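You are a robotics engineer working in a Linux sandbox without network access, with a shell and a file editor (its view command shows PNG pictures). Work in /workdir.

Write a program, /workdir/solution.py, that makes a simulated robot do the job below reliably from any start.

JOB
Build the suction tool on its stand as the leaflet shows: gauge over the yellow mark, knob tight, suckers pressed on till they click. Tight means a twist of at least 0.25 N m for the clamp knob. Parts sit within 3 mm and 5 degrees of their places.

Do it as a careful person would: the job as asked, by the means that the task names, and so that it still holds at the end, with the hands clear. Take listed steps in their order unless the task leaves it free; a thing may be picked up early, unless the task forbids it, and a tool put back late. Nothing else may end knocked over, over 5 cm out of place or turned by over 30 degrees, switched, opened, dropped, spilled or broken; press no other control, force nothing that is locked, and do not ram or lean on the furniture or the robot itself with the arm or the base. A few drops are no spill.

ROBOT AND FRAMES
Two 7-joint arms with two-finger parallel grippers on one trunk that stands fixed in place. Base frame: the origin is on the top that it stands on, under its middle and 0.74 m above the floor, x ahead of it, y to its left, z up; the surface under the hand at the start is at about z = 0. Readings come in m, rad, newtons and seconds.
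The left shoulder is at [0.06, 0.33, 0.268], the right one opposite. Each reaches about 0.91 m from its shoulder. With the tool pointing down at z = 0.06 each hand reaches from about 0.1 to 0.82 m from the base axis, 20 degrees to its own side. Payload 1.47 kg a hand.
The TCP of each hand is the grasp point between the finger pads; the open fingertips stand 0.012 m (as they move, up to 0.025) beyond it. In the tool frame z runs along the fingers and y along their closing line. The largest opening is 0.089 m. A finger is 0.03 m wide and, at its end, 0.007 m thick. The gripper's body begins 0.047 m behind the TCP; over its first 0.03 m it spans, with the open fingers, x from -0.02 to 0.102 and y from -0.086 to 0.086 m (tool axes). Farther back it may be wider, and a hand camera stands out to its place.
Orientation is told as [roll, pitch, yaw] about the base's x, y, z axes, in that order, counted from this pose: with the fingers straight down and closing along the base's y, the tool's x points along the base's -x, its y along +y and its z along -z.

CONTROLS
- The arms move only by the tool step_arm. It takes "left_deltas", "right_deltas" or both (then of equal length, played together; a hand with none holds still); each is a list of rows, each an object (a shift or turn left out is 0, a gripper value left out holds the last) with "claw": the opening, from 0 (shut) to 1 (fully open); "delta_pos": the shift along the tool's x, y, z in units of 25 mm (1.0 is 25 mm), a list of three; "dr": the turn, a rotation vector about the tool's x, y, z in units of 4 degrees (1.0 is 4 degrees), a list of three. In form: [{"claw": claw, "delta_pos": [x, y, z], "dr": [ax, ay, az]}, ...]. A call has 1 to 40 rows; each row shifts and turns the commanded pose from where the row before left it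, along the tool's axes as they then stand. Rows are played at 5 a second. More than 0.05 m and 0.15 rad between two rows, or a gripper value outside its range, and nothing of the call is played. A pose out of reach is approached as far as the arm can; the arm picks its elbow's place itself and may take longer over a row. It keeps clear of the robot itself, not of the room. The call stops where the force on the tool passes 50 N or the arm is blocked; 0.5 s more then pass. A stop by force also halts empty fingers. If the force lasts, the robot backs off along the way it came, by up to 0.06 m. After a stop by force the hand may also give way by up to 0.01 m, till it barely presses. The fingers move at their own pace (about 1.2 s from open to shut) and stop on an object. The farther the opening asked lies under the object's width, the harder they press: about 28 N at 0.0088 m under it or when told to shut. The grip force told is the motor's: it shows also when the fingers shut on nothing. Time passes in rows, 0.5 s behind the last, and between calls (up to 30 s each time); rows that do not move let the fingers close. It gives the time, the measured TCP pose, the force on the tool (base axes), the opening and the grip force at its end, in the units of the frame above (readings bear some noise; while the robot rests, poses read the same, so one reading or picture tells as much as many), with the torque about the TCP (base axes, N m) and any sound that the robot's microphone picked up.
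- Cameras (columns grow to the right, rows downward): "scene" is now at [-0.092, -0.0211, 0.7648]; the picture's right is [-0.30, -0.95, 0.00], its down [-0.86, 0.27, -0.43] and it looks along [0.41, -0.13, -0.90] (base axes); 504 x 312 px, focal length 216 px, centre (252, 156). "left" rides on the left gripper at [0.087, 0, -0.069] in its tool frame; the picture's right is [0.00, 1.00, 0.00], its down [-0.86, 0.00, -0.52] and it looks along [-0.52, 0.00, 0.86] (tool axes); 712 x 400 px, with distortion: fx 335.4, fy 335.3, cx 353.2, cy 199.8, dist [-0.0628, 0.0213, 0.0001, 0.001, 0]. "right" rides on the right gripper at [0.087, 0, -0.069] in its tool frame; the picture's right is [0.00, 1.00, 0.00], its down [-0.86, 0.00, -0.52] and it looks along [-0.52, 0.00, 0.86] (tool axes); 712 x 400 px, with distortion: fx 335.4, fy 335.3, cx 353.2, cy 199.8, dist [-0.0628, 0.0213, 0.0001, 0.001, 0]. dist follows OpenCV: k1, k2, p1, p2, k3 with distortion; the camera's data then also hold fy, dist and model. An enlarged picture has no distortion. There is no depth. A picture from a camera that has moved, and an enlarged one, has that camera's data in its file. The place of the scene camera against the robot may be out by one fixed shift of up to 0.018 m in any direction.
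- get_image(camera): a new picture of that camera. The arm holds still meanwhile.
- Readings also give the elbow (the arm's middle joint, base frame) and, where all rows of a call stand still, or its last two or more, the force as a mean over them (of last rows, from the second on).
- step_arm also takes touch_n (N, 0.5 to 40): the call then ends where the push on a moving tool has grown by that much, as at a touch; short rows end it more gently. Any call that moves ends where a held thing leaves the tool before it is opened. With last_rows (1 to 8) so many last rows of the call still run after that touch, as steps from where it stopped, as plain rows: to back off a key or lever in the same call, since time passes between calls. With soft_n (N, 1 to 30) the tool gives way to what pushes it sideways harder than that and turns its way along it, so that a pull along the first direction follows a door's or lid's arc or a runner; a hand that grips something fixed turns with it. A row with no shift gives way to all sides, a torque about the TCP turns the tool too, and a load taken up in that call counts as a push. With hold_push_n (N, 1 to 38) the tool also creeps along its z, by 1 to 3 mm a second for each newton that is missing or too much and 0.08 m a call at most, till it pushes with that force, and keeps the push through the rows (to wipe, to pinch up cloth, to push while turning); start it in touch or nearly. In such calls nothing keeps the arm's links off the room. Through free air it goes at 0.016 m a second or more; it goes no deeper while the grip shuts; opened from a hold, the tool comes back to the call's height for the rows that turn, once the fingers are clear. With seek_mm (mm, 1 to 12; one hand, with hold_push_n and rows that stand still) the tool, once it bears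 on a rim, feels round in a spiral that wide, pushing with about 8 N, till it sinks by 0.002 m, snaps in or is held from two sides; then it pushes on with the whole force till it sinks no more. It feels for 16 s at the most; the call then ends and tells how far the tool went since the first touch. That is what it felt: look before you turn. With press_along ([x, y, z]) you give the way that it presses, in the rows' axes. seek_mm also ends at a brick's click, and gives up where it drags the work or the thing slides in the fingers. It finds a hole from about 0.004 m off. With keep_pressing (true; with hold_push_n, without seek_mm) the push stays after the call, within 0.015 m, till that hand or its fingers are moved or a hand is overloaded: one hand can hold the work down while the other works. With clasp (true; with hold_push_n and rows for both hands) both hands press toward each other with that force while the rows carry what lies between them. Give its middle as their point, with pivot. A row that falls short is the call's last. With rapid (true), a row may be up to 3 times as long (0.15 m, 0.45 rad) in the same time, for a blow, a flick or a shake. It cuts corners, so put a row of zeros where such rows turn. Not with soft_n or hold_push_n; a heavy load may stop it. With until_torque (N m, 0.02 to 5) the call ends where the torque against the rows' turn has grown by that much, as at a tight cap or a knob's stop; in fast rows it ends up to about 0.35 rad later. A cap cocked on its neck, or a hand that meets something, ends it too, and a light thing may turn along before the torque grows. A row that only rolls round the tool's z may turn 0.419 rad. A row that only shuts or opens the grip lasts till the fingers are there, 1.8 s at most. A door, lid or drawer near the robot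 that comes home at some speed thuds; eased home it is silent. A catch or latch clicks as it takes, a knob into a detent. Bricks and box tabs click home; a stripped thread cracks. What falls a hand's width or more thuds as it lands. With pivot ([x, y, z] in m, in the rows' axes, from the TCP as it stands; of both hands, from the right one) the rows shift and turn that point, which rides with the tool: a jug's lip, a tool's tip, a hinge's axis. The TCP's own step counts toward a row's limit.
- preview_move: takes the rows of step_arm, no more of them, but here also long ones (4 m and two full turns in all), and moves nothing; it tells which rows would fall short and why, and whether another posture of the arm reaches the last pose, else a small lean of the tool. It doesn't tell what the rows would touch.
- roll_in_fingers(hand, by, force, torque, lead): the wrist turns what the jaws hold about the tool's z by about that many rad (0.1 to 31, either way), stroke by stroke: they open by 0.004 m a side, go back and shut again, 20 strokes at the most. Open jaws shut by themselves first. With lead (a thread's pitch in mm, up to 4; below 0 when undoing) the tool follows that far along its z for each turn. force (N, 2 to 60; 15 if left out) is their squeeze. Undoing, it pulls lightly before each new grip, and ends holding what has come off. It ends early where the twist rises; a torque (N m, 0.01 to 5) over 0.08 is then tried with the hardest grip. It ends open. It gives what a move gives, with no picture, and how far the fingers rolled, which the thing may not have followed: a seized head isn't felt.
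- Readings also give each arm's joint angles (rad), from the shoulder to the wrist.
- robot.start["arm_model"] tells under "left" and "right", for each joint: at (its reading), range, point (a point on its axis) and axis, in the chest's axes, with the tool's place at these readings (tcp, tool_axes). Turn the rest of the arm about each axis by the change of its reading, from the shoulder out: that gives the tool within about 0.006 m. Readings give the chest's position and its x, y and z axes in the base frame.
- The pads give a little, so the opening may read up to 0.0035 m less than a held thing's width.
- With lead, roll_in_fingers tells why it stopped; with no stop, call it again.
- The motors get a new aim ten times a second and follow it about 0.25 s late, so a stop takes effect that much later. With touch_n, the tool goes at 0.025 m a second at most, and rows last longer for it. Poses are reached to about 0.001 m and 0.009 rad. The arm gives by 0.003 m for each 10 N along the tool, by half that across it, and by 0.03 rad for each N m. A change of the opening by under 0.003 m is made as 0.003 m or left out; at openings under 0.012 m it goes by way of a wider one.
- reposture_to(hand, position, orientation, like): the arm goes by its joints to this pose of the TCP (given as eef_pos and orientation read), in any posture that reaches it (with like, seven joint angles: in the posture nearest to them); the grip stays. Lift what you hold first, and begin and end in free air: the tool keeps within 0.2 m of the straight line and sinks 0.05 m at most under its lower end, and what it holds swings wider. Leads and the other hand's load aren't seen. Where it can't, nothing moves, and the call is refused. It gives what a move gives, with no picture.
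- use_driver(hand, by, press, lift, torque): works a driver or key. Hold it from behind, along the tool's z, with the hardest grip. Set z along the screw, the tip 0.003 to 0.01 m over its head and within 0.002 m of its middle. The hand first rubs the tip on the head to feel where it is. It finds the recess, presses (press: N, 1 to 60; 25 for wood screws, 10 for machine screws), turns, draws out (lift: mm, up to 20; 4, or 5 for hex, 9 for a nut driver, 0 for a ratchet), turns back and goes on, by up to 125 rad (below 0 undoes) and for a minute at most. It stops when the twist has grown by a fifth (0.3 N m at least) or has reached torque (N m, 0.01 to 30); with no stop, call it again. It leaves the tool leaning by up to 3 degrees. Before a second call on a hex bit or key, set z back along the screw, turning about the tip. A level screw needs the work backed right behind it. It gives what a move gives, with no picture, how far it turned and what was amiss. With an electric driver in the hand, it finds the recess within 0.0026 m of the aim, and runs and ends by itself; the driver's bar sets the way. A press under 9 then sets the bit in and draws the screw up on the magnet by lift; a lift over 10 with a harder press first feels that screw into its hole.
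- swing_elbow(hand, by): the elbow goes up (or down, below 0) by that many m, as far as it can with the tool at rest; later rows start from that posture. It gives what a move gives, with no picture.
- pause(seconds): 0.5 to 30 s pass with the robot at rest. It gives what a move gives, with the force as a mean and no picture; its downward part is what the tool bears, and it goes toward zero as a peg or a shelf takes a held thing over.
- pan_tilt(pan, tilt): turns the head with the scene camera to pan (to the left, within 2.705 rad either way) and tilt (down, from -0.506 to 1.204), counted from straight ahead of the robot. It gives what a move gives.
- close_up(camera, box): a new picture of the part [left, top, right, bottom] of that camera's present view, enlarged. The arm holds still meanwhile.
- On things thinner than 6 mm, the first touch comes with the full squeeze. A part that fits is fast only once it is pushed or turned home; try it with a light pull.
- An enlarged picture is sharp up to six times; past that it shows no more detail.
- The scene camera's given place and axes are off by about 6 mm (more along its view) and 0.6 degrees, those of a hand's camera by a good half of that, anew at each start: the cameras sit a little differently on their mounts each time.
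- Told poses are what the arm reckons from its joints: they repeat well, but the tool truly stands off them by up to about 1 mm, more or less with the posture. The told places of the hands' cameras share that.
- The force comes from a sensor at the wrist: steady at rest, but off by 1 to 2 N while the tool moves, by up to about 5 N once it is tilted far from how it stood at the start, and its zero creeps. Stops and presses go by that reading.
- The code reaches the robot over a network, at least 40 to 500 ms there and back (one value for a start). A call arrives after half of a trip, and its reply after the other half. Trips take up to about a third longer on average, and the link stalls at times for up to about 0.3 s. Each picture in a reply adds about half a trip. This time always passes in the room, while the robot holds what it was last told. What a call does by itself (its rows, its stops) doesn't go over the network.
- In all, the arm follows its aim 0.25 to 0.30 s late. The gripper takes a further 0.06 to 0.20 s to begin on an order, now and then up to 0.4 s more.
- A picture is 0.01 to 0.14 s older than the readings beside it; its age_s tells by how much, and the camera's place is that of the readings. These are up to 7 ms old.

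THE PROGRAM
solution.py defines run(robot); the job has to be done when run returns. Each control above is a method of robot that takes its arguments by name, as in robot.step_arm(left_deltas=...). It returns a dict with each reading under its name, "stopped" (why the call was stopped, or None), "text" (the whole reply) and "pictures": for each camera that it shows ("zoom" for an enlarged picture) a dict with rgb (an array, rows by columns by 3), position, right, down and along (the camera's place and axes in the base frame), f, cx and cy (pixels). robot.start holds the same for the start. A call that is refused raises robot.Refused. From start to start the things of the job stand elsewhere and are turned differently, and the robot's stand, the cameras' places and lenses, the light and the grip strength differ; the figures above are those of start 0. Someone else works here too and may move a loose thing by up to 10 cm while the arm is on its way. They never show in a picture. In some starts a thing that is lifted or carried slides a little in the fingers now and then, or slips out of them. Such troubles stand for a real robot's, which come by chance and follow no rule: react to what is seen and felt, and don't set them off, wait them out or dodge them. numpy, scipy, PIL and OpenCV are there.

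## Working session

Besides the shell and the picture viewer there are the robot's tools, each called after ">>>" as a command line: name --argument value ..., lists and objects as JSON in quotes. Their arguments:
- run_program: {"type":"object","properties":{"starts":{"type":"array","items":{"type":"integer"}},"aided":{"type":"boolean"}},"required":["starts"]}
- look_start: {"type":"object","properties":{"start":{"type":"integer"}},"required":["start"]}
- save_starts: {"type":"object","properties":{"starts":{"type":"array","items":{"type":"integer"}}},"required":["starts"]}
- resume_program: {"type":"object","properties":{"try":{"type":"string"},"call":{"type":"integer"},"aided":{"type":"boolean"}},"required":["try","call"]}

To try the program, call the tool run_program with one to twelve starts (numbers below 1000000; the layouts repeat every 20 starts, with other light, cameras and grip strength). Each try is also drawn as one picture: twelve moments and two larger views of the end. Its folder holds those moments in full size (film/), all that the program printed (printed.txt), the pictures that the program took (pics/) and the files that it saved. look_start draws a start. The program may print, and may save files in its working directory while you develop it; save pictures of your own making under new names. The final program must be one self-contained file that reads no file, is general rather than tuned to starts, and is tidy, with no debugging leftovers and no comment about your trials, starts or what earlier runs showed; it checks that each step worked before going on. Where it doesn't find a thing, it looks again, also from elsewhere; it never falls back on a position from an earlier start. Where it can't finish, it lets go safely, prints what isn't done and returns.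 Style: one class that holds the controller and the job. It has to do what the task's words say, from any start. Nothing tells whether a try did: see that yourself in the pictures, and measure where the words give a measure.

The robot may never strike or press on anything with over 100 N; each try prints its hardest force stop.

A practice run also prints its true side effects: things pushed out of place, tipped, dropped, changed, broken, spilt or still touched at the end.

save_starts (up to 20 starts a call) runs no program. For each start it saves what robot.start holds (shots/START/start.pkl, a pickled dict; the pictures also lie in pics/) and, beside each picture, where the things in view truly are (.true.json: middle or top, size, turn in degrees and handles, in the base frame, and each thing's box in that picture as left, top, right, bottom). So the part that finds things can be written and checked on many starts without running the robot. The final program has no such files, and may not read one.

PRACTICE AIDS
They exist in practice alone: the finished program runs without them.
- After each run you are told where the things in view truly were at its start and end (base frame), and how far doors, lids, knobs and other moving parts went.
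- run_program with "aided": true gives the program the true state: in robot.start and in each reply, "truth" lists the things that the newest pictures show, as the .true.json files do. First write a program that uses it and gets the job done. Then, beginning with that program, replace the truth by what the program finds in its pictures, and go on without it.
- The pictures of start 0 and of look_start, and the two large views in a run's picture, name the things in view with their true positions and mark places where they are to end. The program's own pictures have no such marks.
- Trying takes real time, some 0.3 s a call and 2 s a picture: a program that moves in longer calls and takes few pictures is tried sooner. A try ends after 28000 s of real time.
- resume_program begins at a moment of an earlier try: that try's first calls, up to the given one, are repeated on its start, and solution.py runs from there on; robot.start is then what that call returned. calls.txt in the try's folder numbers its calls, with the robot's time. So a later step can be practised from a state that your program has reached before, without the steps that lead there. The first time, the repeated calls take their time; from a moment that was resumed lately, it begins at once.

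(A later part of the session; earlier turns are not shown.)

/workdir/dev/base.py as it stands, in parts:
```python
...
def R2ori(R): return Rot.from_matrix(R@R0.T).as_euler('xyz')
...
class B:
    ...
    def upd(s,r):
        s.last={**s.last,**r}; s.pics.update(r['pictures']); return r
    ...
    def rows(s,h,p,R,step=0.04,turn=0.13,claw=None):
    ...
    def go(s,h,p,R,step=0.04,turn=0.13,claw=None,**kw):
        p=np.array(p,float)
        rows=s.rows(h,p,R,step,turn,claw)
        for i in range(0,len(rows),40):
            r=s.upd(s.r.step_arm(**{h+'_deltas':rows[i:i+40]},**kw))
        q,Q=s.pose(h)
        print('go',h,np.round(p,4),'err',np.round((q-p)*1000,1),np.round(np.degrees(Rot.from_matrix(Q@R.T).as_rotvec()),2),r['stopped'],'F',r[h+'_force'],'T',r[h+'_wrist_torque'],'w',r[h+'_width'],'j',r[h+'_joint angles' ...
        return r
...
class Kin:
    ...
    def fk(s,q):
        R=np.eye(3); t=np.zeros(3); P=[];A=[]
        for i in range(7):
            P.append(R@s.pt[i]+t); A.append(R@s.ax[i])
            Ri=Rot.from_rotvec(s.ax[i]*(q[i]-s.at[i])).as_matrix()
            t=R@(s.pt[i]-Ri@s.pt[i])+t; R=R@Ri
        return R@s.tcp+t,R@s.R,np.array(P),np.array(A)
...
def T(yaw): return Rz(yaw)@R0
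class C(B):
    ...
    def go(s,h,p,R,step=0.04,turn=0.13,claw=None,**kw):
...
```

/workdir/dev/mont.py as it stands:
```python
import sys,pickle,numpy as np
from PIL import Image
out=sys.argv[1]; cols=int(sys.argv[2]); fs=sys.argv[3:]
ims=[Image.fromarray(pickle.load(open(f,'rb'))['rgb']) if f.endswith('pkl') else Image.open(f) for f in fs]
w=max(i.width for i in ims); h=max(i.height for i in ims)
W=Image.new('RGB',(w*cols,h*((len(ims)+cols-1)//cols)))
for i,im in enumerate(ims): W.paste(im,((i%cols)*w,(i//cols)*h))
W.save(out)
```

View /workdir/dev/t.png

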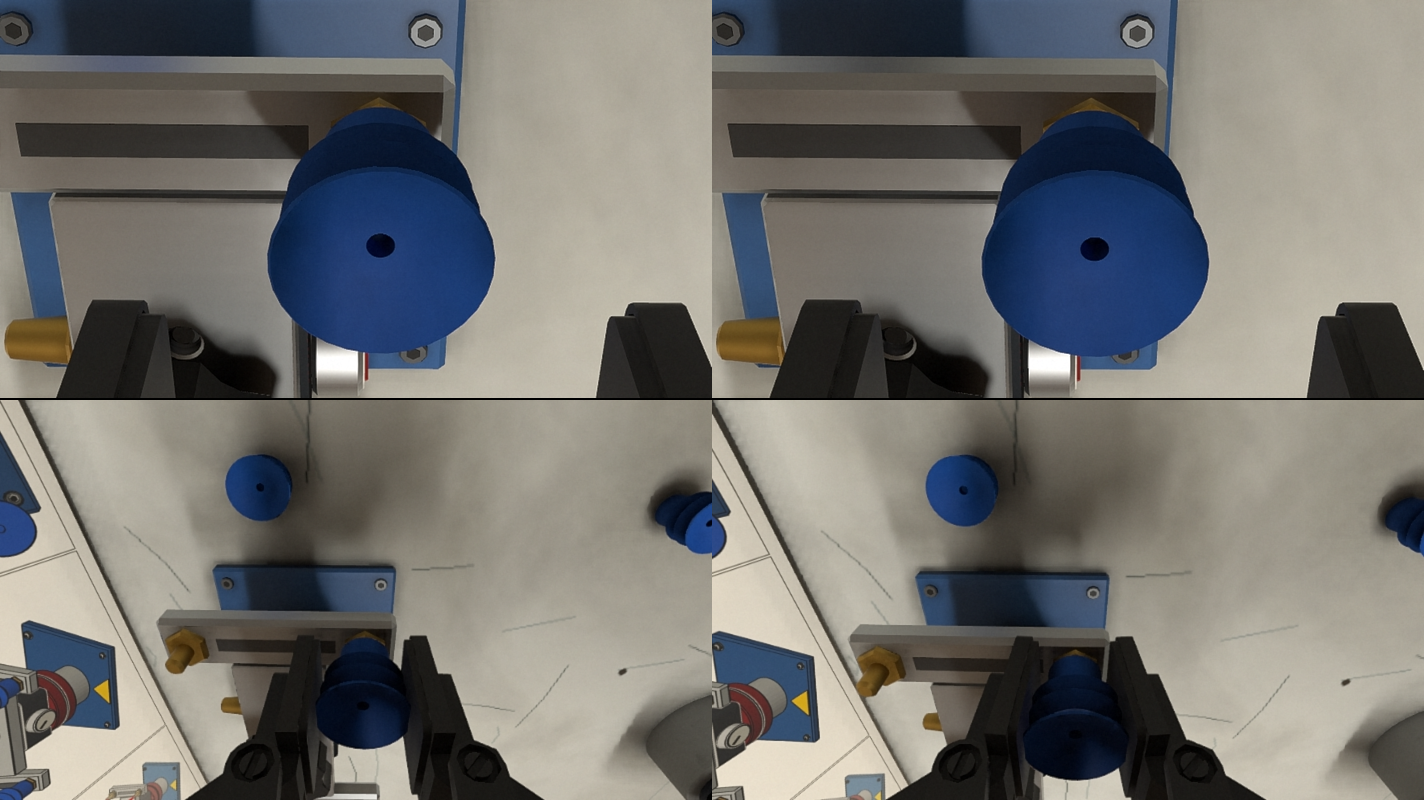

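```bash
cd /workdir; python3 dev/mont.py dev/t.png 3 runs/014_start0/r?.pkl runs/014_start11/r?.pkl
```

```text
(no output)
```

View /workdir/dev/t.png

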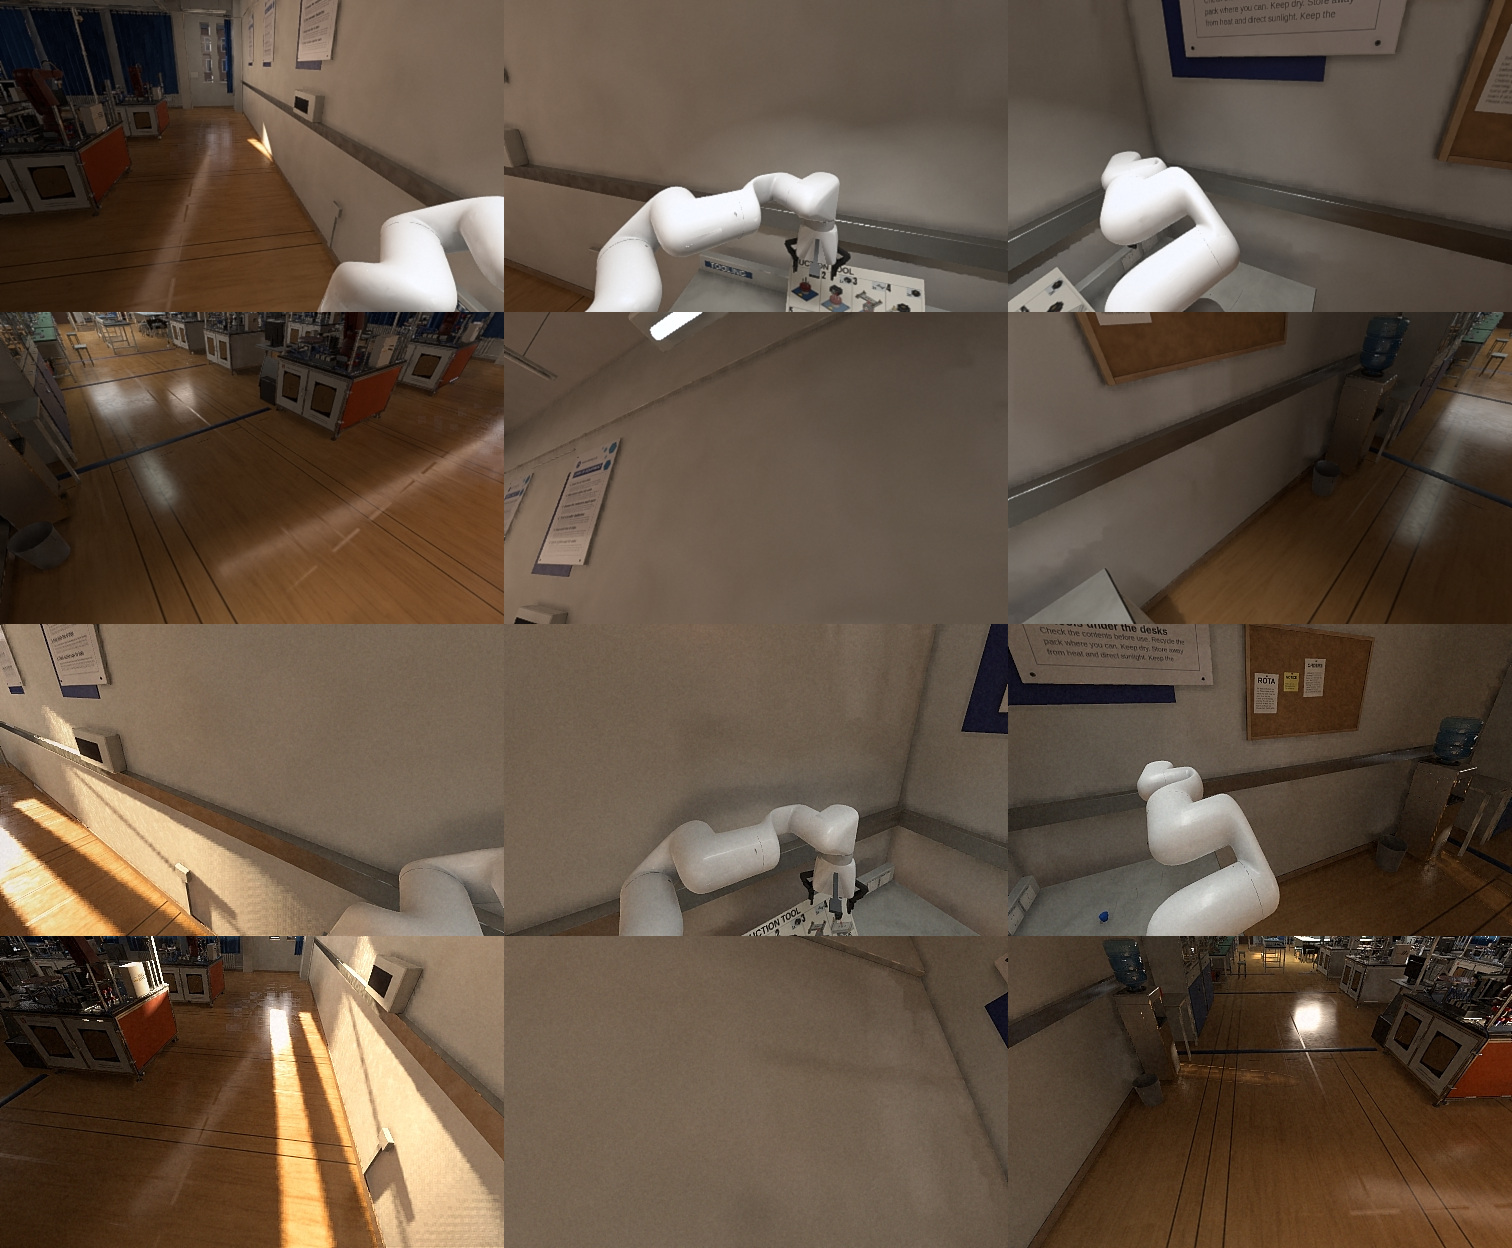

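```bash
cd /workdir; cat > dev/e1.py <<'EOF'
def run(robot):
    b=C(robot)
    ks={h:Kin(robot.start,h) for h in ('left','right')}
    for h in ('left','right'):
        p,R=b.cmd[h]; b.go(h,[p[0],p[1],0.45],R)
        q=np.array([0.5,-0.25,0,0.95,0,2.44,0])
        p,R,_,_=ks[h].fk(q)
        r=b.upd(robot.reposture_to(hand=h,position=p.tolist(),orientation=R2ori(R).tolist(),like=q.tolist())); b.cmd[h]=(p,R)
        print(r['time'],r[h+'_joint angles'],r[h+'_eef_pos'],r['stopped'])
    robot.pan_tilt(pan=0,tilt=1.05)
    r=robot.get_image(camera='scene')
    out={'scene':r['pictures']['scene'],'truth':r['truth'],'tiles':[]}
    for y0 in (56,150):
        for x0 in (88,248):
            out['tiles'].append(robot.close_up(camera='scene',box=[x0,y0,x0+168,y0+104])['pictures']['zoom'])
    for h in ('left','right'): out[h]=robot.get_image(camera=h)['pictures'][h]
    pickle.dump(out,open('survey.pkl','wb'))
    h='right'
    for p,yaw in (([0.129,-0.191,0.03],3.0),([0.05,0,0.03],3.0),([0.3,-0.1,0.03],3.0)):
        r=robot.preview_move(right_deltas=b.rows(h,np.array(p),T(yaw),step=0.2,turn=1))
        print({k:v for k,v in r.items()})
EOF
cat dev/base.py dev/e1.py > solution.py
```

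```text
(no output)
```

>>> run_program --starts '[0,1]' --aided true

```text
start 0: the program ran to its end; ended at 13 s after 15 calls; force stops 0; side effects: none; picture: runs/015_start0/film.png
truly, at the start (base frame, m): ejector block middle [0.226, -0.112, 0.012], turned 176.0 degrees; suction frame middle [0.227, 0.183, 0.012], turned 71.0 degrees; clamp knob middle [0.221, -0.012, 0.011], turned -170.0 degrees; bellows sucker middle [0.129, -0.191, 0.015], turned 158.0 degrees; bellows sucker middle [0.354, -0.205, 0.015], turned -139.0 degrees; bellows sucker middle [0.197, -0.349, 0.015], turned -138.0 degrees; bellows sucker middle [0.24, -0.228, 0.015], turned 93.0 degrees; leaflet middle [0.56, -0.112, 0.133], turned -86.0 degrees
truly, at the end (base frame, m): ejector block middle [0.226, -0.112, 0.012], turned 176.0 degrees; suction frame middle [0.227, 0.183, 0.012], turned 71.0 degrees; clamp knob middle [0.221, -0.012, 0.011], turned -170.0 degrees; bellows sucker middle [0.129, -0.191, 0.015], turned 158.0 degrees; bellows sucker middle [0.354, -0.205, 0.015], turned -139.0 degrees; bellows sucker middle [0.197, -0.349, 0.015], turned -138.0 degrees; bellows sucker middle [0.24, -0.228, 0.015], turned 93.0 degrees
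e reaches the last pose from here; it does with the tool turned by [0.419, 0.314, 0.0] rad about the base axes)", 'right hand would fall short': "row 4 (row 4: the arm would meet the robot's body; short by 0.039 m and 0.035 rad; no clear posture reaches the last pose from here; it does with the tool turned by [0.419, 0.314, 0.0] rad about the base axes)", 'truth': [{'name': 'ejector block', 'centre': [0.226, -0.112, 0.012], 'size': [0.056, 0.072, 0.024], 'yaw': 176.0, 'tilt': 0, 'foot_top_z': [0.0, 0.024]}, {'name': 'suction frame', 'centre': [0.227, 0.183, 0.012], 'size': [0.14, 0.092, 0.024], 'yaw': 71.0, 'tilt': 0, 'foot_top_z': [0.0, 0.024]}, {'name': 'clamp knob', 'centre': [0.221, -0.012, 0.011], 'size': [0.04, 0.04, 0.021], 'yaw': -170.0, 'tilt': 0, 'foot_top_z': [0.0, 0.021]}, {'name': 'bellows sucker', 'centre': [0.129, -0.191, 0.015], 'size': [0.03, 0.03, 0.029], 'yaw': 158.0, 'tilt': 0, 'foot_top_z': [0.0, 0.029]}, {'name': 'bellows sucker', 'centre': [0.354, -0.205, 0.015], 'size': [0.03, 0.03, 0.029], 'yaw': -139.0, 'tilt': 0, 'foot_top_z': [0.0, 0.029]}, {'name': 'bellows sucker', 'centre': [0.197, -0.349, 0.015], 'size': [0.03, 0.03, 0.029], 'yaw': -138.0, 'tilt': 0, 'foot_top_z': [0.0, 0.029]}, {'name': 'bellows sucker', 'centre': [0.24, -0.228, 0.015], 'size': [0.03, 0.03, 0.029], 'yaw': 93.0, 'tilt': 0, 'foot_top_z': [0.0, 0.029]}], 'pictures': {}}
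{'stopped': None, 'text': 'every row is in reach', 'every row is in reach': '', 'truth': [{'name': 'ejector block', 'centre': [0.226, -0.112, 0.012], 'size': [0.056, 0.072, 0.024], 'yaw': 176.0, 'tilt': 0, 'foot_top_z': [0.0, 0.024]}, {'name': 'suction frame', 'centre': [0.227, 0.183, 0.012], 'size': [0.14, 0.092, 0.024], 'yaw': 71.0, 'tilt': 0, 'foot_top_z': [0.0, 0.024]}, {'name': 'clamp knob', 'centre': [0.221, -0.012, 0.011], 'size': [0.04, 0.04, 0.021], 'yaw': -170.0, 'tilt': 0, 'foot_top_z': [0.0, 0.021]}, {'name': 'bellows sucker', 'centre': [0.129, -0.191, 0.015], 'size': [0.03, 0.03, 0.029], 'yaw': 158.0, 'tilt': 0, 'foot_top_z': [0.0, 0.029]}, {'name': 'bellows sucker', 'centre': [0.354, -0.205, 0.015], 'size': [0.03, 0.03, 0.029], 'yaw': -139.0, 'tilt': 0, 'foot_top_z': [0.0, 0.029]}, {'name': 'bellows sucker', 'centre': [0.197, -0.349, 0.015], 'size': [0.03, 0.03, 0.029], 'yaw': -138.0, 'tilt': 0, 'foot_top_z': [0.0, 0.029]}, {'name': 'bellows sucker', 'centre': [0.24, -0.228, 0.015], 'size': [0.03, 0.03, 0.029], 'yaw': 93.0, 'tilt': 0, 'foot_top_z': [0.0, 0.029]}], 'pictures': {}}

start 1: the program ran to its end; ended at 13 s after 15 calls; force stops 0; side effects: none; picture: runs/015_start1/film.png
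truly, at the start (base frame, m): ejector block middle [0.217, -0.048, 0.012], turned -73.0 degrees; suction frame middle [0.12, 0.143, 0.012], turned -48.0 degrees; clamp knob middle [0.434, -0.191, 0.011], turned -152.0 degrees; bellows sucker middle [0.24, -0.132, 0.015], turned -44.0 degrees; bellows sucker middle [0.488, -0.137, 0.015], turned -150.0 degrees; bellows sucker middle [0.21, -0.183, 0.015], turned 172.0 degrees; bellows sucker middle [0.514, -0.247, 0.015], turned 10.0 degrees; leaflet middle [0.5, 0.064, 0.133], turned -40.0 degrees
truly, at the end (base frame, m): ejector block middle [0.217, -0.048, 0.012], turned -73.0 degrees; suction frame middle [0.12, 0.143, 0.012], turned -48.0 degrees; clamp knob middle [0.434, -0.191, 0.011], turned -152.0 degrees; bellows sucker middle [0.24, -0.132, 0.015], turned -44.0 degrees; bellows sucker middle [0.488, -0.137, 0.015], turned -150.0 degrees; bellows sucker middle [0.21, -0.183, 0.015], turned 172.0 degrees; bellows sucker middle [0.514, -0.247, 0.015], turned 10.0 degrees
sture reaches the last pose from here; it does with the tool turned by [0.419, 0.314, 0.0] rad about the base axes)", 'right hand would fall short': "row 4 (row 4: the arm would meet the robot's body; short by 0.039 m and 0.035 rad; no clear posture reaches the last pose from here; it does with the tool turned by [0.419, 0.314, 0.0] rad about the base axes)", 'truth': [{'name': 'ejector block', 'centre': [0.217, -0.048, 0.012], 'size': [0.056, 0.072, 0.024], 'yaw': -73.0, 'tilt': 0, 'foot_top_z': [0.0, 0.024]}, {'name': 'suction frame', 'centre': [0.12, 0.143, 0.012], 'size': [0.14, 0.092, 0.024], 'yaw': -48.0, 'tilt': 0, 'foot_top_z': [0.0, 0.024]}, {'name': 'clamp knob', 'centre': [0.434, -0.191, 0.011], 'size': [0.04, 0.04, 0.021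], 'yaw': -152.0, 'tilt': 0, 'foot_top_z': [0.0, 0.021]}, {'name': 'bellows sucker', 'centre': [0.24, -0.132, 0.015], 'size': [0.03, 0.03, 0.029], 'yaw': -44.0, 'tilt': 0, 'foot_top_z': [0.0, 0.029]}, {'name': 'bellows sucker', 'centre': [0.488, -0.137, 0.015], 'size': [0.03, 0.03, 0.029], 'yaw': -150.0, 'tilt': 0, 'foot_top_z': [0.0, 0.029]}, {'name': 'bellows sucker', 'centre': [0.21, -0.183, 0.015], 'size': [0.03, 0.03, 0.029], 'yaw': 172.0, 'tilt': 0, 'foot_top_z': [0.0, 0.029]}, {'name': 'bellows sucker', 'centre': [0.514, -0.247, 0.015], 'size': [0.03, 0.03, 0.029], 'yaw': 10.0, 'tilt': 0, 'foot_top_z': [0.0, 0.029]}], 'pictures': {}}
{'stopped': None, 'text': 'every row is in reach', 'every row is in reach': '', 'truth': [{'name': 'ejector block', 'centre': [0.217, -0.048, 0.012], 'size': [0.056, 0.072, 0.024], 'yaw': -73.0, 'tilt': 0, 'foot_top_z': [0.0, 0.024]}, {'name': 'suction frame', 'centre': [0.12, 0.143, 0.012], 'size': [0.14, 0.092, 0.024], 'yaw': -48.0, 'tilt': 0, 'foot_top_z': [0.0, 0.024]}, {'name': 'clamp knob', 'centre': [0.434, -0.191, 0.011], 'size': [0.04, 0.04, 0.021], 'yaw': -152.0, 'tilt': 0, 'foot_top_z': [0.0, 0.021]}, {'name': 'bellows sucker', 'centre': [0.24, -0.132, 0.015], 'size': [0.03, 0.03, 0.029], 'yaw': -44.0, 'tilt': 0, 'foot_top_z': [0.0, 0.029]}, {'name': 'bellows sucker', 'centre': [0.488, -0.137, 0.015], 'size': [0.03, 0.03, 0.029], 'yaw': -150.0, 'tilt': 0, 'foot_top_z': [0.0, 0.029]}, {'name': 'bellows sucker', 'centre': [0.21, -0.183, 0.015], 'size': [0.03, 0.03, 0.029], 'yaw': 172.0, 'tilt': 0, 'foot_top_z': [0.0, 0.029]}, {'name': 'bellows sucker', 'centre': [0.514, -0.247, 0.015], 'size': [0.03, 0.03, 0.029], 'yaw': 10.0, 'tilt': 0, 'foot_top_z': [0.0, 0.029]}], 'pictures': {}}
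```

```bash
cd /workdir; cut -c1-330 runs/015_start0/printed.txt | head -6; cat > dev/t.py <<'EOF'
import pickle,numpy as np
from PIL import Image
d=pickle.load(open('runs/015_start0/survey.pkl','rb'))
W=Image.new('RGB',(1512,312*2+400))
for i,t in enumerate(d['tiles']): W.paste(Image.fromarray(t['rgb']),((i%2)*504,(i//2)*312)); print(t['f'],t['cx'],t['cy'])
W.paste(Image.fromarray(d['scene']['rgb']),(1008,0))
W.paste(Image.fromarray(d['left']['rgb']),(0,624));W.paste(Image.fromarray(d['right']['rgb']),(712,624))
W.save('dev/t.png')
EOF
python3 dev/t.py; sed -i '/^    h=.right.$/,$d' dev/e1.py; sed -i 's/^        print(r\[.time.*$//' dev/e1.py; cat dev/base.py dev/e1.py > solution.py; sed -i "s/^        print('go',h,np.round(p,4),'err'.*$/        if r['stopped']: print(r['stopped'])/" solution.py
```

```text
go left [0.462  0.0173 0.45  ] err [-1.   0.8 -0.4] [-0.11  0.    0.  ]  F [0.1, -0.1, 0.1] T [0.01, 0.01, 0.0] w 0.0887 []
4.7 [0.456, -0.248, 0.026, 0.948, 0.01, 2.443, -0.009] [0.2494, 0.2262, 0.6299] None
go right [ 0.4378 -0.482   0.45  ] err [-0.6  0.1 -0.3] [0. 0. 0.]  F [0.1, -0.1, -0.1] T [0.02, 0.01, -0.01] w 0.0887 []
9.9 [0.464, -0.255, 0.021, 0.956, 0.007, 2.436, -0.014] [0.2493, -0.2263, 0.6297] None
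{'stopped': None, 'text': 'right hand would fall short: row 4 (row 4: joint 2, 4 at its end (1 is at the shoulder); short by 0.044 m and 0.035 rad; another posture of the arm reaches the last pose)', 'right hand would fall short': 'row 4 (row 4: joint 2, 4 at its end (1 is at the shoulder); short by 0.044 m and 0.035 rad; anothe
{'stopped': None, 'text': "right hand would fall short: row 4 (row 4: the arm would meet the robot's body; short by 0.039 m and 0.035 rad; no clear posture reaches the last pose from here; it does with the tool turned by [0.419, 0.314, 0.0] rad about the base axes)", 'right hand would fall short': "row 4 (row 4: the arm would me
648.1 492.0 300.0
648.1 12.0 300.0
648.1 492.0 18.0
648.1 12.0 18.0
```

View /workdir/dev/t.png

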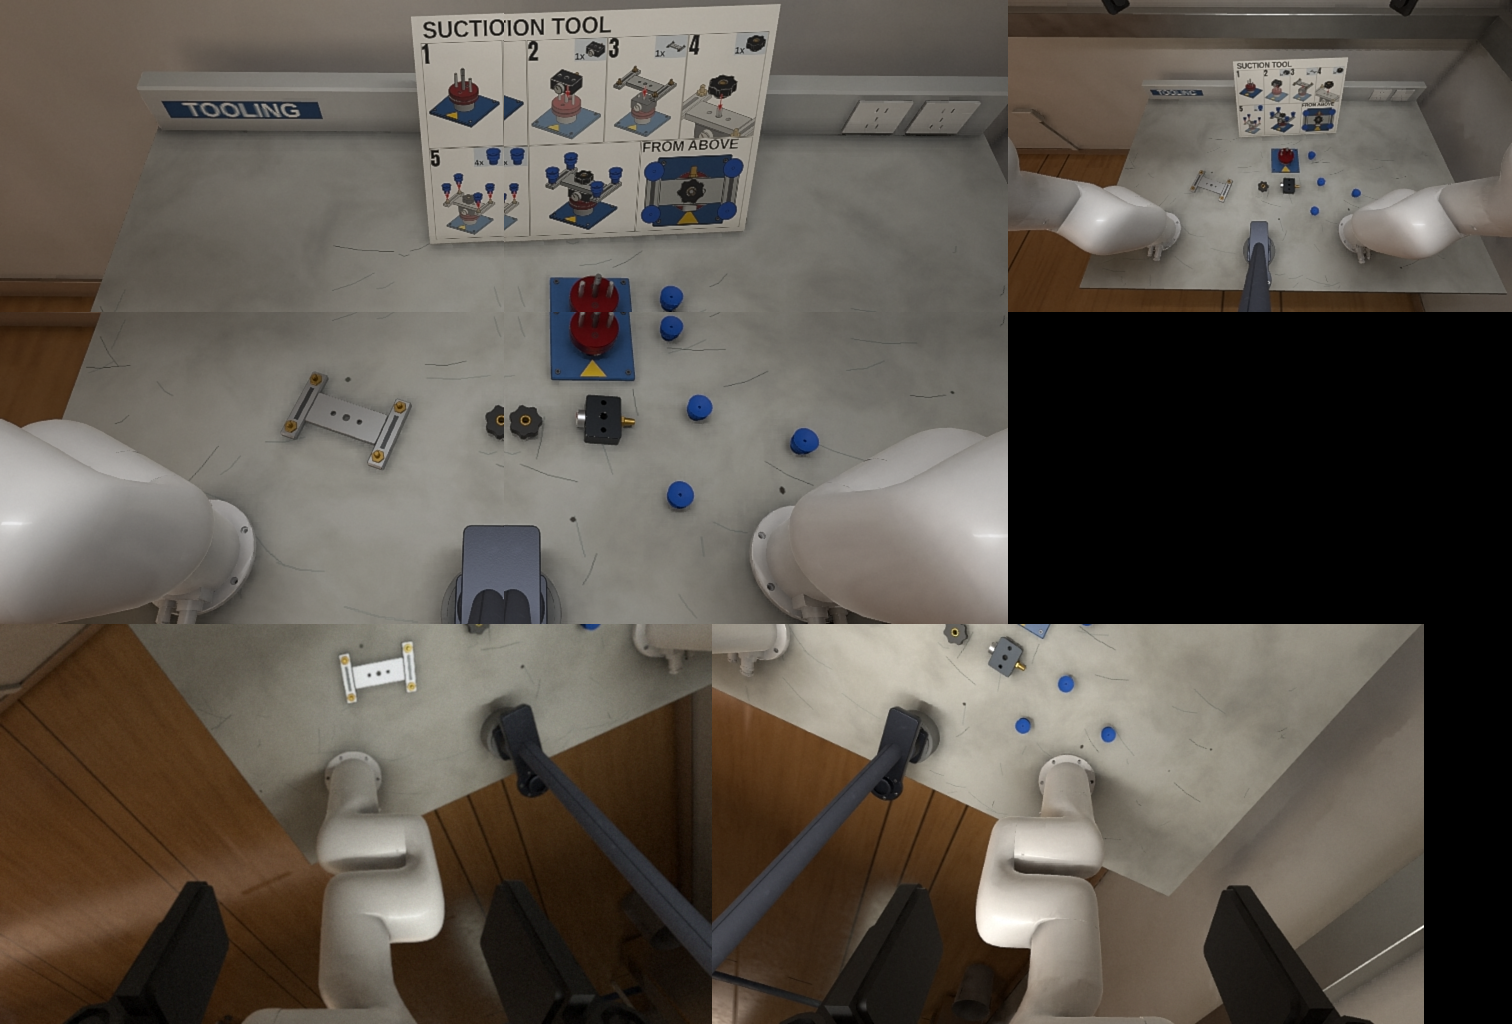

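```bash
cd /workdir; tail -20 solution.py
```

```text
        if name: pickle.dump(r['pictures'][h],open(name+'.pkl','wb'))
        return r
def tr(r,name): print([ (t['centre'],t['yaw'],t['tilt'],t['foot_top_z']) for t in r['truth'] if name in t['name']])
def run(robot):
    b=C(robot)
    ks={h:Kin(robot.start,h) for h in ('left','right')}
    for h in ('left','right'):
        p,R=b.cmd[h]; b.go(h,[p[0],p[1],0.45],R)
        q=np.array([0.5,-0.25,0,0.95,0,2.44,0])
        p,R,_,_=ks[h].fk(q)
        r=b.upd(robot.reposture_to(hand=h,position=p.tolist(),orientation=R2ori(R).tolist(),like=q.tolist())); b.cmd[h]=(p,R)

    robot.pan_tilt(pan=0,tilt=1.05)
    r=robot.get_image(camera='scene')
    out={'scene':r['pictures']['scene'],'truth':r['truth'],'tiles':[]}
    for y0 in (56,150):
        for x0 in (88,248):
            out['tiles'].append(robot.close_up(camera='scene',box=[x0,y0,x0+168,y0+104])['pictures']['zoom'])
    for h in ('left','right'): out[h]=robot.get_image(camera=h)['pictures'][h]
    pickle.dump(out,open('survey.pkl','wb'))
```

>>> run_program --starts '[2,3,4,5,6,7,8,9,10]' --aided true

```text
start 2: the program ran to its end; ended at 14 s after 12 calls; force stops 0; side effects: none; picture: runs/016_start2/film.png
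truly, at the start (base frame, m): ejector block middle [0.121, -0.082, 0.012], turned -91.0 degrees; suction frame middle [0.182, 0.061, 0.012], turned -59.0 degrees; clamp knob middle [0.317, -0.393, 0.011], turned -180.0 degrees; bellows sucker middle [0.409, -0.226, 0.015], turned 159.0 degrees; bellows sucker middle [0.317, -0.025, 0.015], turned 78.0 degrees; bellows sucker middle [0.268, -0.076, 0.015], turned -81.0 degrees; bellows sucker middle [0.268, -0.213, 0.015], turned -97.0 degrees; leaflet middle [0.506, 0.011, 0.133], turned -45.0 degrees
truly, at the end (base frame, m): ejector block middle [0.121, -0.082, 0.012], turned -91.0 degrees; suction frame middle [0.182, 0.061, 0.012], turned -59.0 degrees; clamp knob middle [0.317, -0.393, 0.011], turned -180.0 degrees; bellows sucker middle [0.409, -0.226, 0.015], turned 159.0 degrees; bellows sucker middle [0.317, -0.025, 0.015], turned 78.0 degrees; bellows sucker middle [0.268, -0.076, 0.015], turned -81.0 degrees; bellows sucker middle [0.268, -0.213, 0.015], turned -97.0 degrees

start 3: the program ran to its end; ended at 12 s after 12 calls; force stops 0; side effects: none; picture: runs/016_start3/film.png
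truly, at the start (base frame, m): ejector block middle [0.182, -0.262, 0.012], turned -82.0 degrees; suction frame middle [0.158, 0.004, 0.012], turned -60.0 degrees; clamp knob middle [0.321, -0.024, 0.011], turned -64.0 degrees; bellows sucker middle [0.444, -0.19, 0.015], turned -44.0 degrees; bellows sucker middle [0.515, -0.188, 0.015], turned 109.0 degrees; bellows sucker middle [0.517, -0.276, 0.015], turned -62.0 degrees; bellows sucker middle [0.726, -0.302, 0.015], turned 2.0 degrees; leaflet middle [0.506, 0.011, 0.133], turned -45.0 degrees
truly, at the end (base frame, m): ejector block middle [0.182, -0.262, 0.012], turned -82.0 degrees; suction frame middle [0.158, 0.004, 0.012], turned -60.0 degrees; clamp knob middle [0.321, -0.024, 0.011], turned -64.0 degrees; bellows sucker middle [0.444, -0.19, 0.015], turned -44.0 degrees; bellows sucker middle [0.515, -0.188, 0.015], turned 109.0 degrees; bellows sucker middle [0.517, -0.276, 0.015], turned -62.0 degrees; bellows sucker middle [0.726, -0.302, 0.015], turned 2.0 degrees

start 4: the program ran to its end; ended at 16 s after 12 calls; force stops 0; side effects: none; picture: runs/016_start4/film.png
truly, at the start (base frame, m): ejector block middle [0.18, 0.001, 0.012], turned -79.0 degrees; suction frame middle [0.272, 0.079, 0.012], turned -40.0 degrees; clamp knob middle [0.395, -0.178, 0.011], turned -176.0 degrees; bellows sucker middle [0.584, -0.278, 0.015], turned 127.0 degrees; bellows sucker middle [0.468, -0.216, 0.015], turned -47.0 degrees; bellows sucker middle [0.616, -0.176, 0.015], turned 43.0 degrees; bellows sucker middle [0.243, -0.187, 0.015], turned -22.0 degrees; leaflet middle [0.506, 0.082, 0.133], turned -45.0 degrees
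truly, at the end (base frame, m): ejector block middle [0.18, 0.001, 0.012], turned -79.0 degrees; suction frame middle [0.272, 0.079, 0.012], turned -40.0 degrees; clamp knob middle [0.395, -0.178, 0.011], turned -176.0 degrees; bellows sucker middle [0.584, -0.278, 0.015], turned 127.0 degrees; bellows sucker middle [0.468, -0.216, 0.015], turned -47.0 degrees; bellows sucker middle [0.616, -0.176, 0.015], turned 43.0 degrees; bellows sucker middle [0.243, -0.187, 0.015], turned -22.0 degrees

start 5: the program ran to its end; ended at 18 s after 12 calls; force stops 0; side effects: none; picture: runs/016_start5/film.png
truly, at the start (base frame, m): ejector block middle [0.128, -0.068, 0.012], turned 35.0 degrees; suction frame middle [0.263, 0.028, 0.012], turned -31.0 degrees; clamp knob middle [0.388, -0.202, 0.011], turned -4.0 degrees; bellows sucker middle [0.448, -0.062, 0.015], turned 149.0 degrees; bellows sucker middle [0.462, -0.284, 0.015], turned -101.0 degrees; bellows sucker middle [0.397, -0.009, 0.015], turned -120.0 degrees; bellows sucker middle [0.27, -0.28, 0.015], turned 124.0 degrees; leaflet middle [0.541, 0.046, 0.133], turned -45.0 degrees
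truly, at the end (base frame, m): ejector block middle [0.128, -0.068, 0.012], turned 35.0 degrees; suction frame middle [0.263, 0.028, 0.012], turned -31.0 degrees; clamp knob middle [0.388, -0.202, 0.011], turned -4.0 degrees; bellows sucker middle [0.448, -0.062, 0.015], turned 149.0 degrees; bellows sucker middle [0.462, -0.284, 0.015], turned -101.0 degrees; bellows sucker middle [0.397, -0.009, 0.015], turned -120.0 degrees; bellows sucker middle [0.27, -0.28, 0.015], turned 124.0 degrees

start 6: the program ran to its end; ended at 12 s after 12 calls; force stops 0; side effects: none; picture: runs/016_start6/film.png
truly, at the start (base frame, m): ejector block middle [0.217, 0.309, 0.012], turned 162.0 degrees; suction frame middle [0.46, 0.502, 0.012], turned 168.0 degrees; clamp knob middle [0.419, 0.128, 0.011], turned -81.0 degrees; bellows sucker middle [0.19, 0.22, 0.015], turned 129.0 degrees; bellows sucker middle [0.403, 0.359, 0.015], turned -83.0 degrees; bellows sucker middle [0.423, 0.276, 0.015], turned 110.0 degrees; bellows sucker middle [0.238, -0.097, 0.015], turned 174.0 degrees; leaflet middle [0.566, 0.2, 0.133], turned -90.0 degrees
truly, at the end (base frame, m): ejector block middle [0.217, 0.309, 0.012], turned 162.0 degrees; suction frame middle [0.46, 0.502, 0.012], turned 168.0 degrees; clamp knob middle [0.419, 0.128, 0.011], turned -81.0 degrees; bellows sucker middle [0.19, 0.22, 0.015], turned 129.0 degrees; bellows sucker middle [0.403, 0.359, 0.015], turned -83.0 degrees; bellows sucker middle [0.423, 0.276, 0.015], turned 110.0 degrees; bellows sucker middle [0.238, -0.097, 0.015], turned 174.0 degrees

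start 7: the program ran to its end; ended at 12 s after 12 calls; force stops 0; side effects: none; picture: runs/016_start7/film.png
truly, at the start (base frame, m): ejector block middle [0.228, -0.025, 0.012], turned 109.0 degrees; suction frame middle [0.508, 0.062, 0.012], turned -156.0 degrees; clamp knob middle [0.376, -0.107, 0.011], turned 23.0 degrees; bellows sucker middle [0.245, -0.194, 0.015], turned -42.0 degrees; bellows sucker middle [0.32, -0.184, 0.015], turned -50.0 degrees; bellows sucker middle [0.428, -0.384, 0.015], turned 55.0 degrees; bellows sucker middle [0.334, -0.465, 0.015], turned 107.0 degrees
truly, at the end (base frame, m): ejector block middle [0.228, -0.025, 0.012], turned 109.0 degrees; suction frame middle [0.508, 0.062, 0.012], turned -156.0 degrees; clamp knob middle [0.376, -0.107, 0.011], turned 23.0 degrees; bellows sucker middle [0.245, -0.194, 0.015], turned -42.0 degrees; bellows sucker middle [0.32, -0.184, 0.015], turned -50.0 degrees; bellows sucker middle [0.428, -0.384, 0.015], turned 55.0 degrees; bellows sucker middle [0.334, -0.465, 0.015], turned 107.0 degrees

start 8: the program ran to its end; ended at 15 s after 12 calls; force stops 0; side effects: none; picture: runs/016_start8/film.png
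truly, at the start (base frame, m): ejector block middle [0.165, -0.025, 0.012], turned -96.0 degrees; suction frame middle [0.482, 0.16, 0.012], turned -170.0 degrees; clamp knob middle [0.308, -0.288, 0.011], turned 40.0 degrees; bellows sucker middle [0.4, -0.049, 0.015], turned 122.0 degrees; bellows sucker middle [0.471, -0.257, 0.015], turned -55.0 degrees; bellows sucker middle [0.241, -0.197, 0.015], turned -33.0 degrees; bellows sucker middle [0.324, -0.386, 0.015], turned 93.0 degrees; leaflet middle [0.616, -0.15, 0.133], turned -90.0 degrees
truly, at the end (base frame, m): ejector block middle [0.165, -0.025, 0.012], turned -96.0 degrees; suction frame middle [0.482, 0.16, 0.012], turned -170.0 degrees; clamp knob middle [0.308, -0.288, 0.011], turned 40.0 degrees; bellows sucker middle [0.4, -0.049, 0.015], turned 122.0 degrees; bellows sucker middle [0.471, -0.257, 0.015], turned -55.0 degrees; bellows sucker middle [0.241, -0.197, 0.015], turned -33.0 degrees; bellows sucker middle [0.324, -0.386, 0.015], turned 93.0 degrees

start 9: the program ran to its end; ended at 17 s after 12 calls; force stops 0; side effects: none; picture: runs/016_start9/film.png
truly, at the start (base frame, m): ejector block middle [0.237, -0.125, 0.012], turned 37.0 degrees; suction frame middle [0.118, 0.076, 0.012], turned 125.0 degrees; clamp knob middle [0.261, -0.266, 0.011], turned -7.0 degrees; bellows sucker middle [0.442, -0.182, 0.015], turned 109.0 degrees; bellows sucker middle [0.597, -0.318, 0.015], turned -64.0 degrees; bellows sucker middle [0.425, -0.376, 0.015], turned -83.0 degrees; bellows sucker middle [0.361, -0.268, 0.015], turned -81.0 degrees; leaflet middle [0.512, 0.067, 0.133], turned -42.0 degrees
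truly, at the end (base frame, m): ejector block middle [0.237, -0.125, 0.012], turned 37.0 degrees; suction frame middle [0.118, 0.076, 0.012], turned 125.0 degrees; clamp knob middle [0.261, -0.266, 0.011], turned -7.0 degrees; bellows sucker middle [0.442, -0.182, 0.015], turned 109.0 degrees; bellows sucker middle [0.597, -0.318, 0.015], turned -64.0 degrees; bellows sucker middle [0.425, -0.376, 0.015], turned -83.0 degrees; bellows sucker middle [0.361, -0.268, 0.015], turned -81.0 degrees

start 10: the program ran to its end; ended at 14 s after 12 calls; force stops 0; side effects: none; picture: runs/016_start10/film.png
truly, at the start (base frame, m): ejector block middle [0.272, -0.148, 0.012], turned -25.0 degrees; suction frame middle [0.198, 0.014, 0.012], turned 42.0 degrees; clamp knob middle [0.368, -0.251, 0.011], turned 30.0 degrees; bellows sucker middle [0.529, -0.231, 0.015], turned -140.0 degrees; bellows sucker middle [0.403, -0.197, 0.015], turned -75.0 degrees; bellows sucker middle [0.638, -0.255, 0.015], turned 178.0 degrees; bellows sucker middle [0.612, -0.329, 0.015], turned 146.0 degrees; leaflet middle [0.51, 0.053, 0.133], turned -41.0 degrees
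truly, at the end (base frame, m): ejector block middle [0.272, -0.148, 0.012], turned -25.0 degrees; suction frame middle [0.198, 0.014, 0.012], turned 42.0 degrees; clamp knob middle [0.368, -0.251, 0.011], turned 30.0 degrees; bellows sucker middle [0.529, -0.231, 0.015], turned -140.0 degrees; bellows sucker middle [0.403, -0.197, 0.015], turned -75.0 degrees; bellows sucker middle [0.638, -0.255, 0.015], turned 178.0 degrees; bellows sucker middle [0.612, -0.329, 0.015], turned 146.0 degrees
```

>>> run_program --starts '[11,12,13,14,15,16,17,18,19]' --aided true

```text
start 11: the program ran to its end; ended at 11 s after 12 calls; force stops 0; side effects: none; picture: runs/017_start11/film.png
truly, at the start (base frame, m): ejector block middle [0.211, -0.298, 0.012], turned 169.0 degrees; suction frame middle [0.284, -0.078, 0.012], turned 116.0 degrees; clamp knob middle [0.359, -0.305, 0.011], turned -107.0 degrees; bellows sucker middle [0.451, -0.305, 0.015], turned -44.0 degrees; bellows sucker middle [0.604, -0.302, 0.015], turned 121.0 degrees; bellows sucker middle [0.657, -0.411, 0.015], turned -167.0 degrees; bellows sucker middle [0.608, -0.21, 0.015], turned 147.0 degrees; leaflet middle [0.472, 0.019, 0.133], turned -43.0 degrees
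truly, at the end (base frame, m): ejector block middle [0.211, -0.298, 0.012], turned 169.0 degrees; suction frame middle [0.284, -0.078, 0.012], turned 116.0 degrees; clamp knob middle [0.359, -0.305, 0.011], turned -107.0 degrees; bellows sucker middle [0.451, -0.305, 0.015], turned -44.0 degrees; bellows sucker middle [0.604, -0.302, 0.015], turned 121.0 degrees; bellows sucker middle [0.657, -0.411, 0.015], turned -167.0 degrees; bellows sucker middle [0.608, -0.21, 0.015], turned 147.0 degrees

start 12: the program ran to its end; ended at 13 s after 12 calls; force stops 0; side effects: none; picture: runs/017_start12/film.png
truly, at the start (base frame, m): ejector block middle [0.195, -0.154, 0.012], turned -129.0 degrees; suction frame middle [0.152, 0.098, 0.012], turned -123.0 degrees; clamp knob middle [0.476, -0.284, 0.011], turned -50.0 degrees; bellows sucker middle [0.594, -0.299, 0.015], turned -140.0 degrees; bellows sucker middle [0.45, -0.169, 0.015], turned -17.0 degrees; bellows sucker middle [0.551, -0.36, 0.015], turned -2.0 degrees; bellows sucker middle [0.365, -0.369, 0.015], turned 0.0 degrees; leaflet middle [0.506, 0.011, 0.133], turned -45.0 degrees
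truly, at the end (base frame, m): ejector block middle [0.195, -0.154, 0.012], turned -129.0 degrees; suction frame middle [0.152, 0.098, 0.012], turned -123.0 degrees; clamp knob middle [0.476, -0.284, 0.011], turned -50.0 degrees; bellows sucker middle [0.594, -0.299, 0.015], turned -140.0 degrees; bellows sucker middle [0.45, -0.169, 0.015], turned -17.0 degrees; bellows sucker middle [0.551, -0.36, 0.015], turned -2.0 degrees; bellows sucker middle [0.365, -0.369, 0.015], turned 0.0 degrees

start 13: the program ran to its end; ended at 14 s after 12 calls; force stops 0; side effects: none; picture: runs/017_start13/film.png
truly, at the start (base frame, m): ejector block middle [0.224, -0.196, 0.012], turned -141.0 degrees; suction frame middle [0.177, 0.057, 0.012], turned 55.0 degrees; clamp knob middle [0.549, -0.45, 0.011], turned -118.0 degrees; bellows sucker middle [0.462, -0.211, 0.015], turned 68.0 degrees; bellows sucker middle [0.275, -0.118, 0.015], turned 118.0 degrees; bellows sucker middle [0.218, -0.079, 0.015], turned 78.0 degrees; bellows sucker middle [0.516, -0.336, 0.015], turned -19.0 degrees; leaflet middle [0.512, -0.009, 0.133], turned -45.0 degrees
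truly, at the end (base frame, m): ejector block middle [0.224, -0.196, 0.012], turned -141.0 degrees; suction frame middle [0.177, 0.057, 0.012], turned 55.0 degrees; clamp knob middle [0.549, -0.45, 0.011], turned -118.0 degrees; bellows sucker middle [0.462, -0.211, 0.015], turned 68.0 degrees; bellows sucker middle [0.275, -0.118, 0.015], turned 118.0 degrees; bellows sucker middle [0.218, -0.079, 0.015], turned 78.0 degrees; bellows sucker middle [0.516, -0.336, 0.015], turned -19.0 degrees

start 14: the program ran to its end; ended at 13 s after 12 calls; force stops 0; side effects: none; picture: runs/017_start14/film.png
truly, at the start (base frame, m): ejector block middle [0.208, -0.189, 0.012], turned 16.0 degrees; suction frame middle [0.251, 0.047, 0.012], turned -29.0 degrees; clamp knob middle [0.469, -0.247, 0.011], turned 70.0 degrees; bellows sucker middle [0.566, -0.216, 0.015], turned 40.0 degrees; bellows sucker middle [0.253, -0.11, 0.015], turned -143.0 degrees; bellows sucker middle [0.356, -0.298, 0.015], turned 176.0 degrees; bellows sucker middle [0.383, -0.395, 0.015], turned 174.0 degrees; leaflet middle [0.546, 0.052, 0.133], turned -45.0 degrees
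truly, at the end (base frame, m): ejector block middle [0.208, -0.189, 0.012], turned 16.0 degrees; suction frame middle [0.251, 0.047, 0.012], turned -29.0 degrees; clamp knob middle [0.469, -0.247, 0.011], turned 70.0 degrees; bellows sucker middle [0.566, -0.216, 0.015], turned 40.0 degrees; bellows sucker middle [0.253, -0.11, 0.015], turned -143.0 degrees; bellows sucker middle [0.356, -0.298, 0.015], turned 176.0 degrees; bellows sucker middle [0.383, -0.395, 0.015], turned 174.0 degrees

start 15: the program ran to its end; ended at 13 s after 12 calls; force stops 0; side effects: none; picture: runs/017_start15/film.png
truly, at the start (base frame, m): ejector block middle [0.189, -0.038, 0.012], turned 171.0 degrees; suction frame middle [0.181, 0.15, 0.012], turned 170.0 degrees; clamp knob middle [0.109, -0.237, 0.011], turned 111.0 degrees; bellows sucker middle [0.367, -0.071, 0.015], turned 58.0 degrees; bellows sucker middle [0.141, -0.157, 0.015], turned -90.0 degrees; bellows sucker middle [0.275, -0.257, 0.015], turned 24.0 degrees; bellows sucker middle [0.381, -0.288, 0.015], turned 101.0 degrees; leaflet middle [0.517, -0.139, 0.133], turned -88.0 degrees
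truly, at the end (base frame, m): ejector block middle [0.189, -0.038, 0.012], turned 171.0 degrees; suction frame middle [0.181, 0.15, 0.012], turned 170.0 degrees; clamp knob middle [0.109, -0.237, 0.011], turned 111.0 degrees; bellows sucker middle [0.367, -0.071, 0.015], turned 58.0 degrees; bellows sucker middle [0.141, -0.157, 0.015], turned -90.0 degrees; bellows sucker middle [0.275, -0.257, 0.015], turned 24.0 degrees; bellows sucker middle [0.381, -0.288, 0.015], turned 101.0 degrees

start 16: the program ran to its end; ended at 12 s after 12 calls; force stops 0; side effects: none; picture: runs/017_start16/film.png
truly, at the start (base frame, m): ejector block middle [0.205, -0.127, 0.012], turned -179.0 degrees; suction frame middle [0.276, 0.055, 0.012], turned -37.0 degrees; clamp knob middle [0.438, -0.282, 0.011], turned -54.0 degrees; bellows sucker middle [0.39, -0.232, 0.015], turned -66.0 degrees; bellows sucker middle [0.416, -0.018, 0.015], turned -50.0 degrees; bellows sucker middle [0.552, -0.252, 0.015], turned 134.0 degrees; bellows sucker middle [0.491, -0.175, 0.015], turned 15.0 degrees; leaflet middle [0.541, 0.047, 0.133], turned -45.0 degrees
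truly, at the end (base frame, m): ejector block middle [0.205, -0.127, 0.012], turned -179.0 degrees; suction frame middle [0.276, 0.055, 0.012], turned -37.0 degrees; clamp knob middle [0.438, -0.282, 0.011], turned -54.0 degrees; bellows sucker middle [0.39, -0.232, 0.015], turned -66.0 degrees; bellows sucker middle [0.416, -0.018, 0.015], turned -50.0 degrees; bellows sucker middle [0.552, -0.252, 0.015], turned 134.0 degrees; bellows sucker middle [0.491, -0.175, 0.015], turned 15.0 degrees

start 17: the program ran to its end; ended at 17 s after 12 calls; force stops 0; side effects: none; picture: runs/017_start17/film.png
truly, at the start (base frame, m): ejector block middle [0.405, -0.194, 0.012], turned -129.0 degrees; suction frame middle [0.156, 0.021, 0.012], turned 148.0 degrees; clamp knob middle [0.297, -0.012, 0.011], turned 11.0 degrees; bellows sucker middle [0.497, -0.216, 0.015], turned -163.0 degrees; bellows sucker middle [0.329, -0.339, 0.015], turned 52.0 degrees; bellows sucker middle [0.395, -0.285, 0.015], turned -78.0 degrees; bellows sucker middle [0.602, -0.236, 0.015], turned -154.0 degrees; leaflet middle [0.471, 0.047, 0.133], turned -45.0 degrees
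truly, at the end (base frame, m): ejector block middle [0.405, -0.194, 0.012], turned -129.0 degrees; suction frame middle [0.156, 0.021, 0.012], turned 148.0 degrees; clamp knob middle [0.297, -0.012, 0.011], turned 11.0 degrees; bellows sucker middle [0.497, -0.216, 0.015], turned -163.0 degrees; bellows sucker middle [0.329, -0.339, 0.015], turned 52.0 degrees; bellows sucker middle [0.395, -0.285, 0.015], turned -78.0 degrees; bellows sucker middle [0.602, -0.236, 0.015], turned -154.0 degrees

start 18: the program ran to its end; ended at 15 s after 12 calls; force stops 0; side effects: none; picture: runs/017_start18/film.png
truly, at the start (base frame, m): ejector block middle [0.13, -0.187, 0.012], turned 154.0 degrees; suction frame middle [0.145, 0.101, 0.012], turned 101.0 degrees; clamp knob middle [0.415, -0.248, 0.011], turned 28.0 degrees; bellows sucker middle [0.352, -0.309, 0.015], turned 54.0 degrees; bellows sucker middle [0.4, -0.345, 0.015], turned -64.0 degrees; bellows sucker middle [0.636, -0.327, 0.015], turned 153.0 degrees; bellows sucker middle [0.601, -0.259, 0.015], turned -49.0 degrees; leaflet middle [0.485, 0.038, 0.133], turned -46.0 degrees
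truly, at the end (base frame, m): ejector block middle [0.13, -0.187, 0.012], turned 154.0 degrees; suction frame middle [0.145, 0.101, 0.012], turned 101.0 degrees; clamp knob middle [0.415, -0.248, 0.011], turned 28.0 degrees; bellows sucker middle [0.352, -0.309, 0.015], turned 54.0 degrees; bellows sucker middle [0.4, -0.345, 0.015], turned -64.0 degrees; bellows sucker middle [0.636, -0.327, 0.015], turned 153.0 degrees; bellows sucker middle [0.601, -0.259, 0.015], turned -49.0 degrees

start 19: the program ran to its end; ended at 15 s after 12 calls; force stops 0; side effects: none; picture: runs/017_start19/film.png
truly, at the start (base frame, m): ejector block middle [0.301, -0.339, 0.012], turned -17.0 degrees; suction frame middle [0.29, -0.052, 0.012], turned -41.0 degrees; clamp knob middle [0.714, -0.328, 0.011], turned -130.0 degrees; bellows sucker middle [0.371, -0.433, 0.015], turned -1.0 degrees; bellows sucker middle [0.243, -0.221, 0.015], turned 122.0 degrees; bellows sucker middle [0.575, -0.299, 0.015], turned -136.0 degrees; bellows sucker middle [0.567, -0.459, 0.015], turned 177.0 degrees; leaflet middle [0.541, -0.024, 0.133], turned -45.0 degrees
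truly, at the end (base frame, m): ejector block middle [0.301, -0.339, 0.012], turned -17.0 degrees; suction frame middle [0.29, -0.052, 0.012], turned -41.0 degrees; clamp knob middle [0.714, -0.328, 0.011], turned -130.0 degrees; bellows sucker middle [0.371, -0.433, 0.015], turned -1.0 degrees; bellows sucker middle [0.243, -0.221, 0.015], turned 122.0 degrees; bellows sucker middle [0.575, -0.299, 0.015], turned -136.0 degrees; bellows sucker middle [0.567, -0.459, 0.015], turned 177.0 degrees
```

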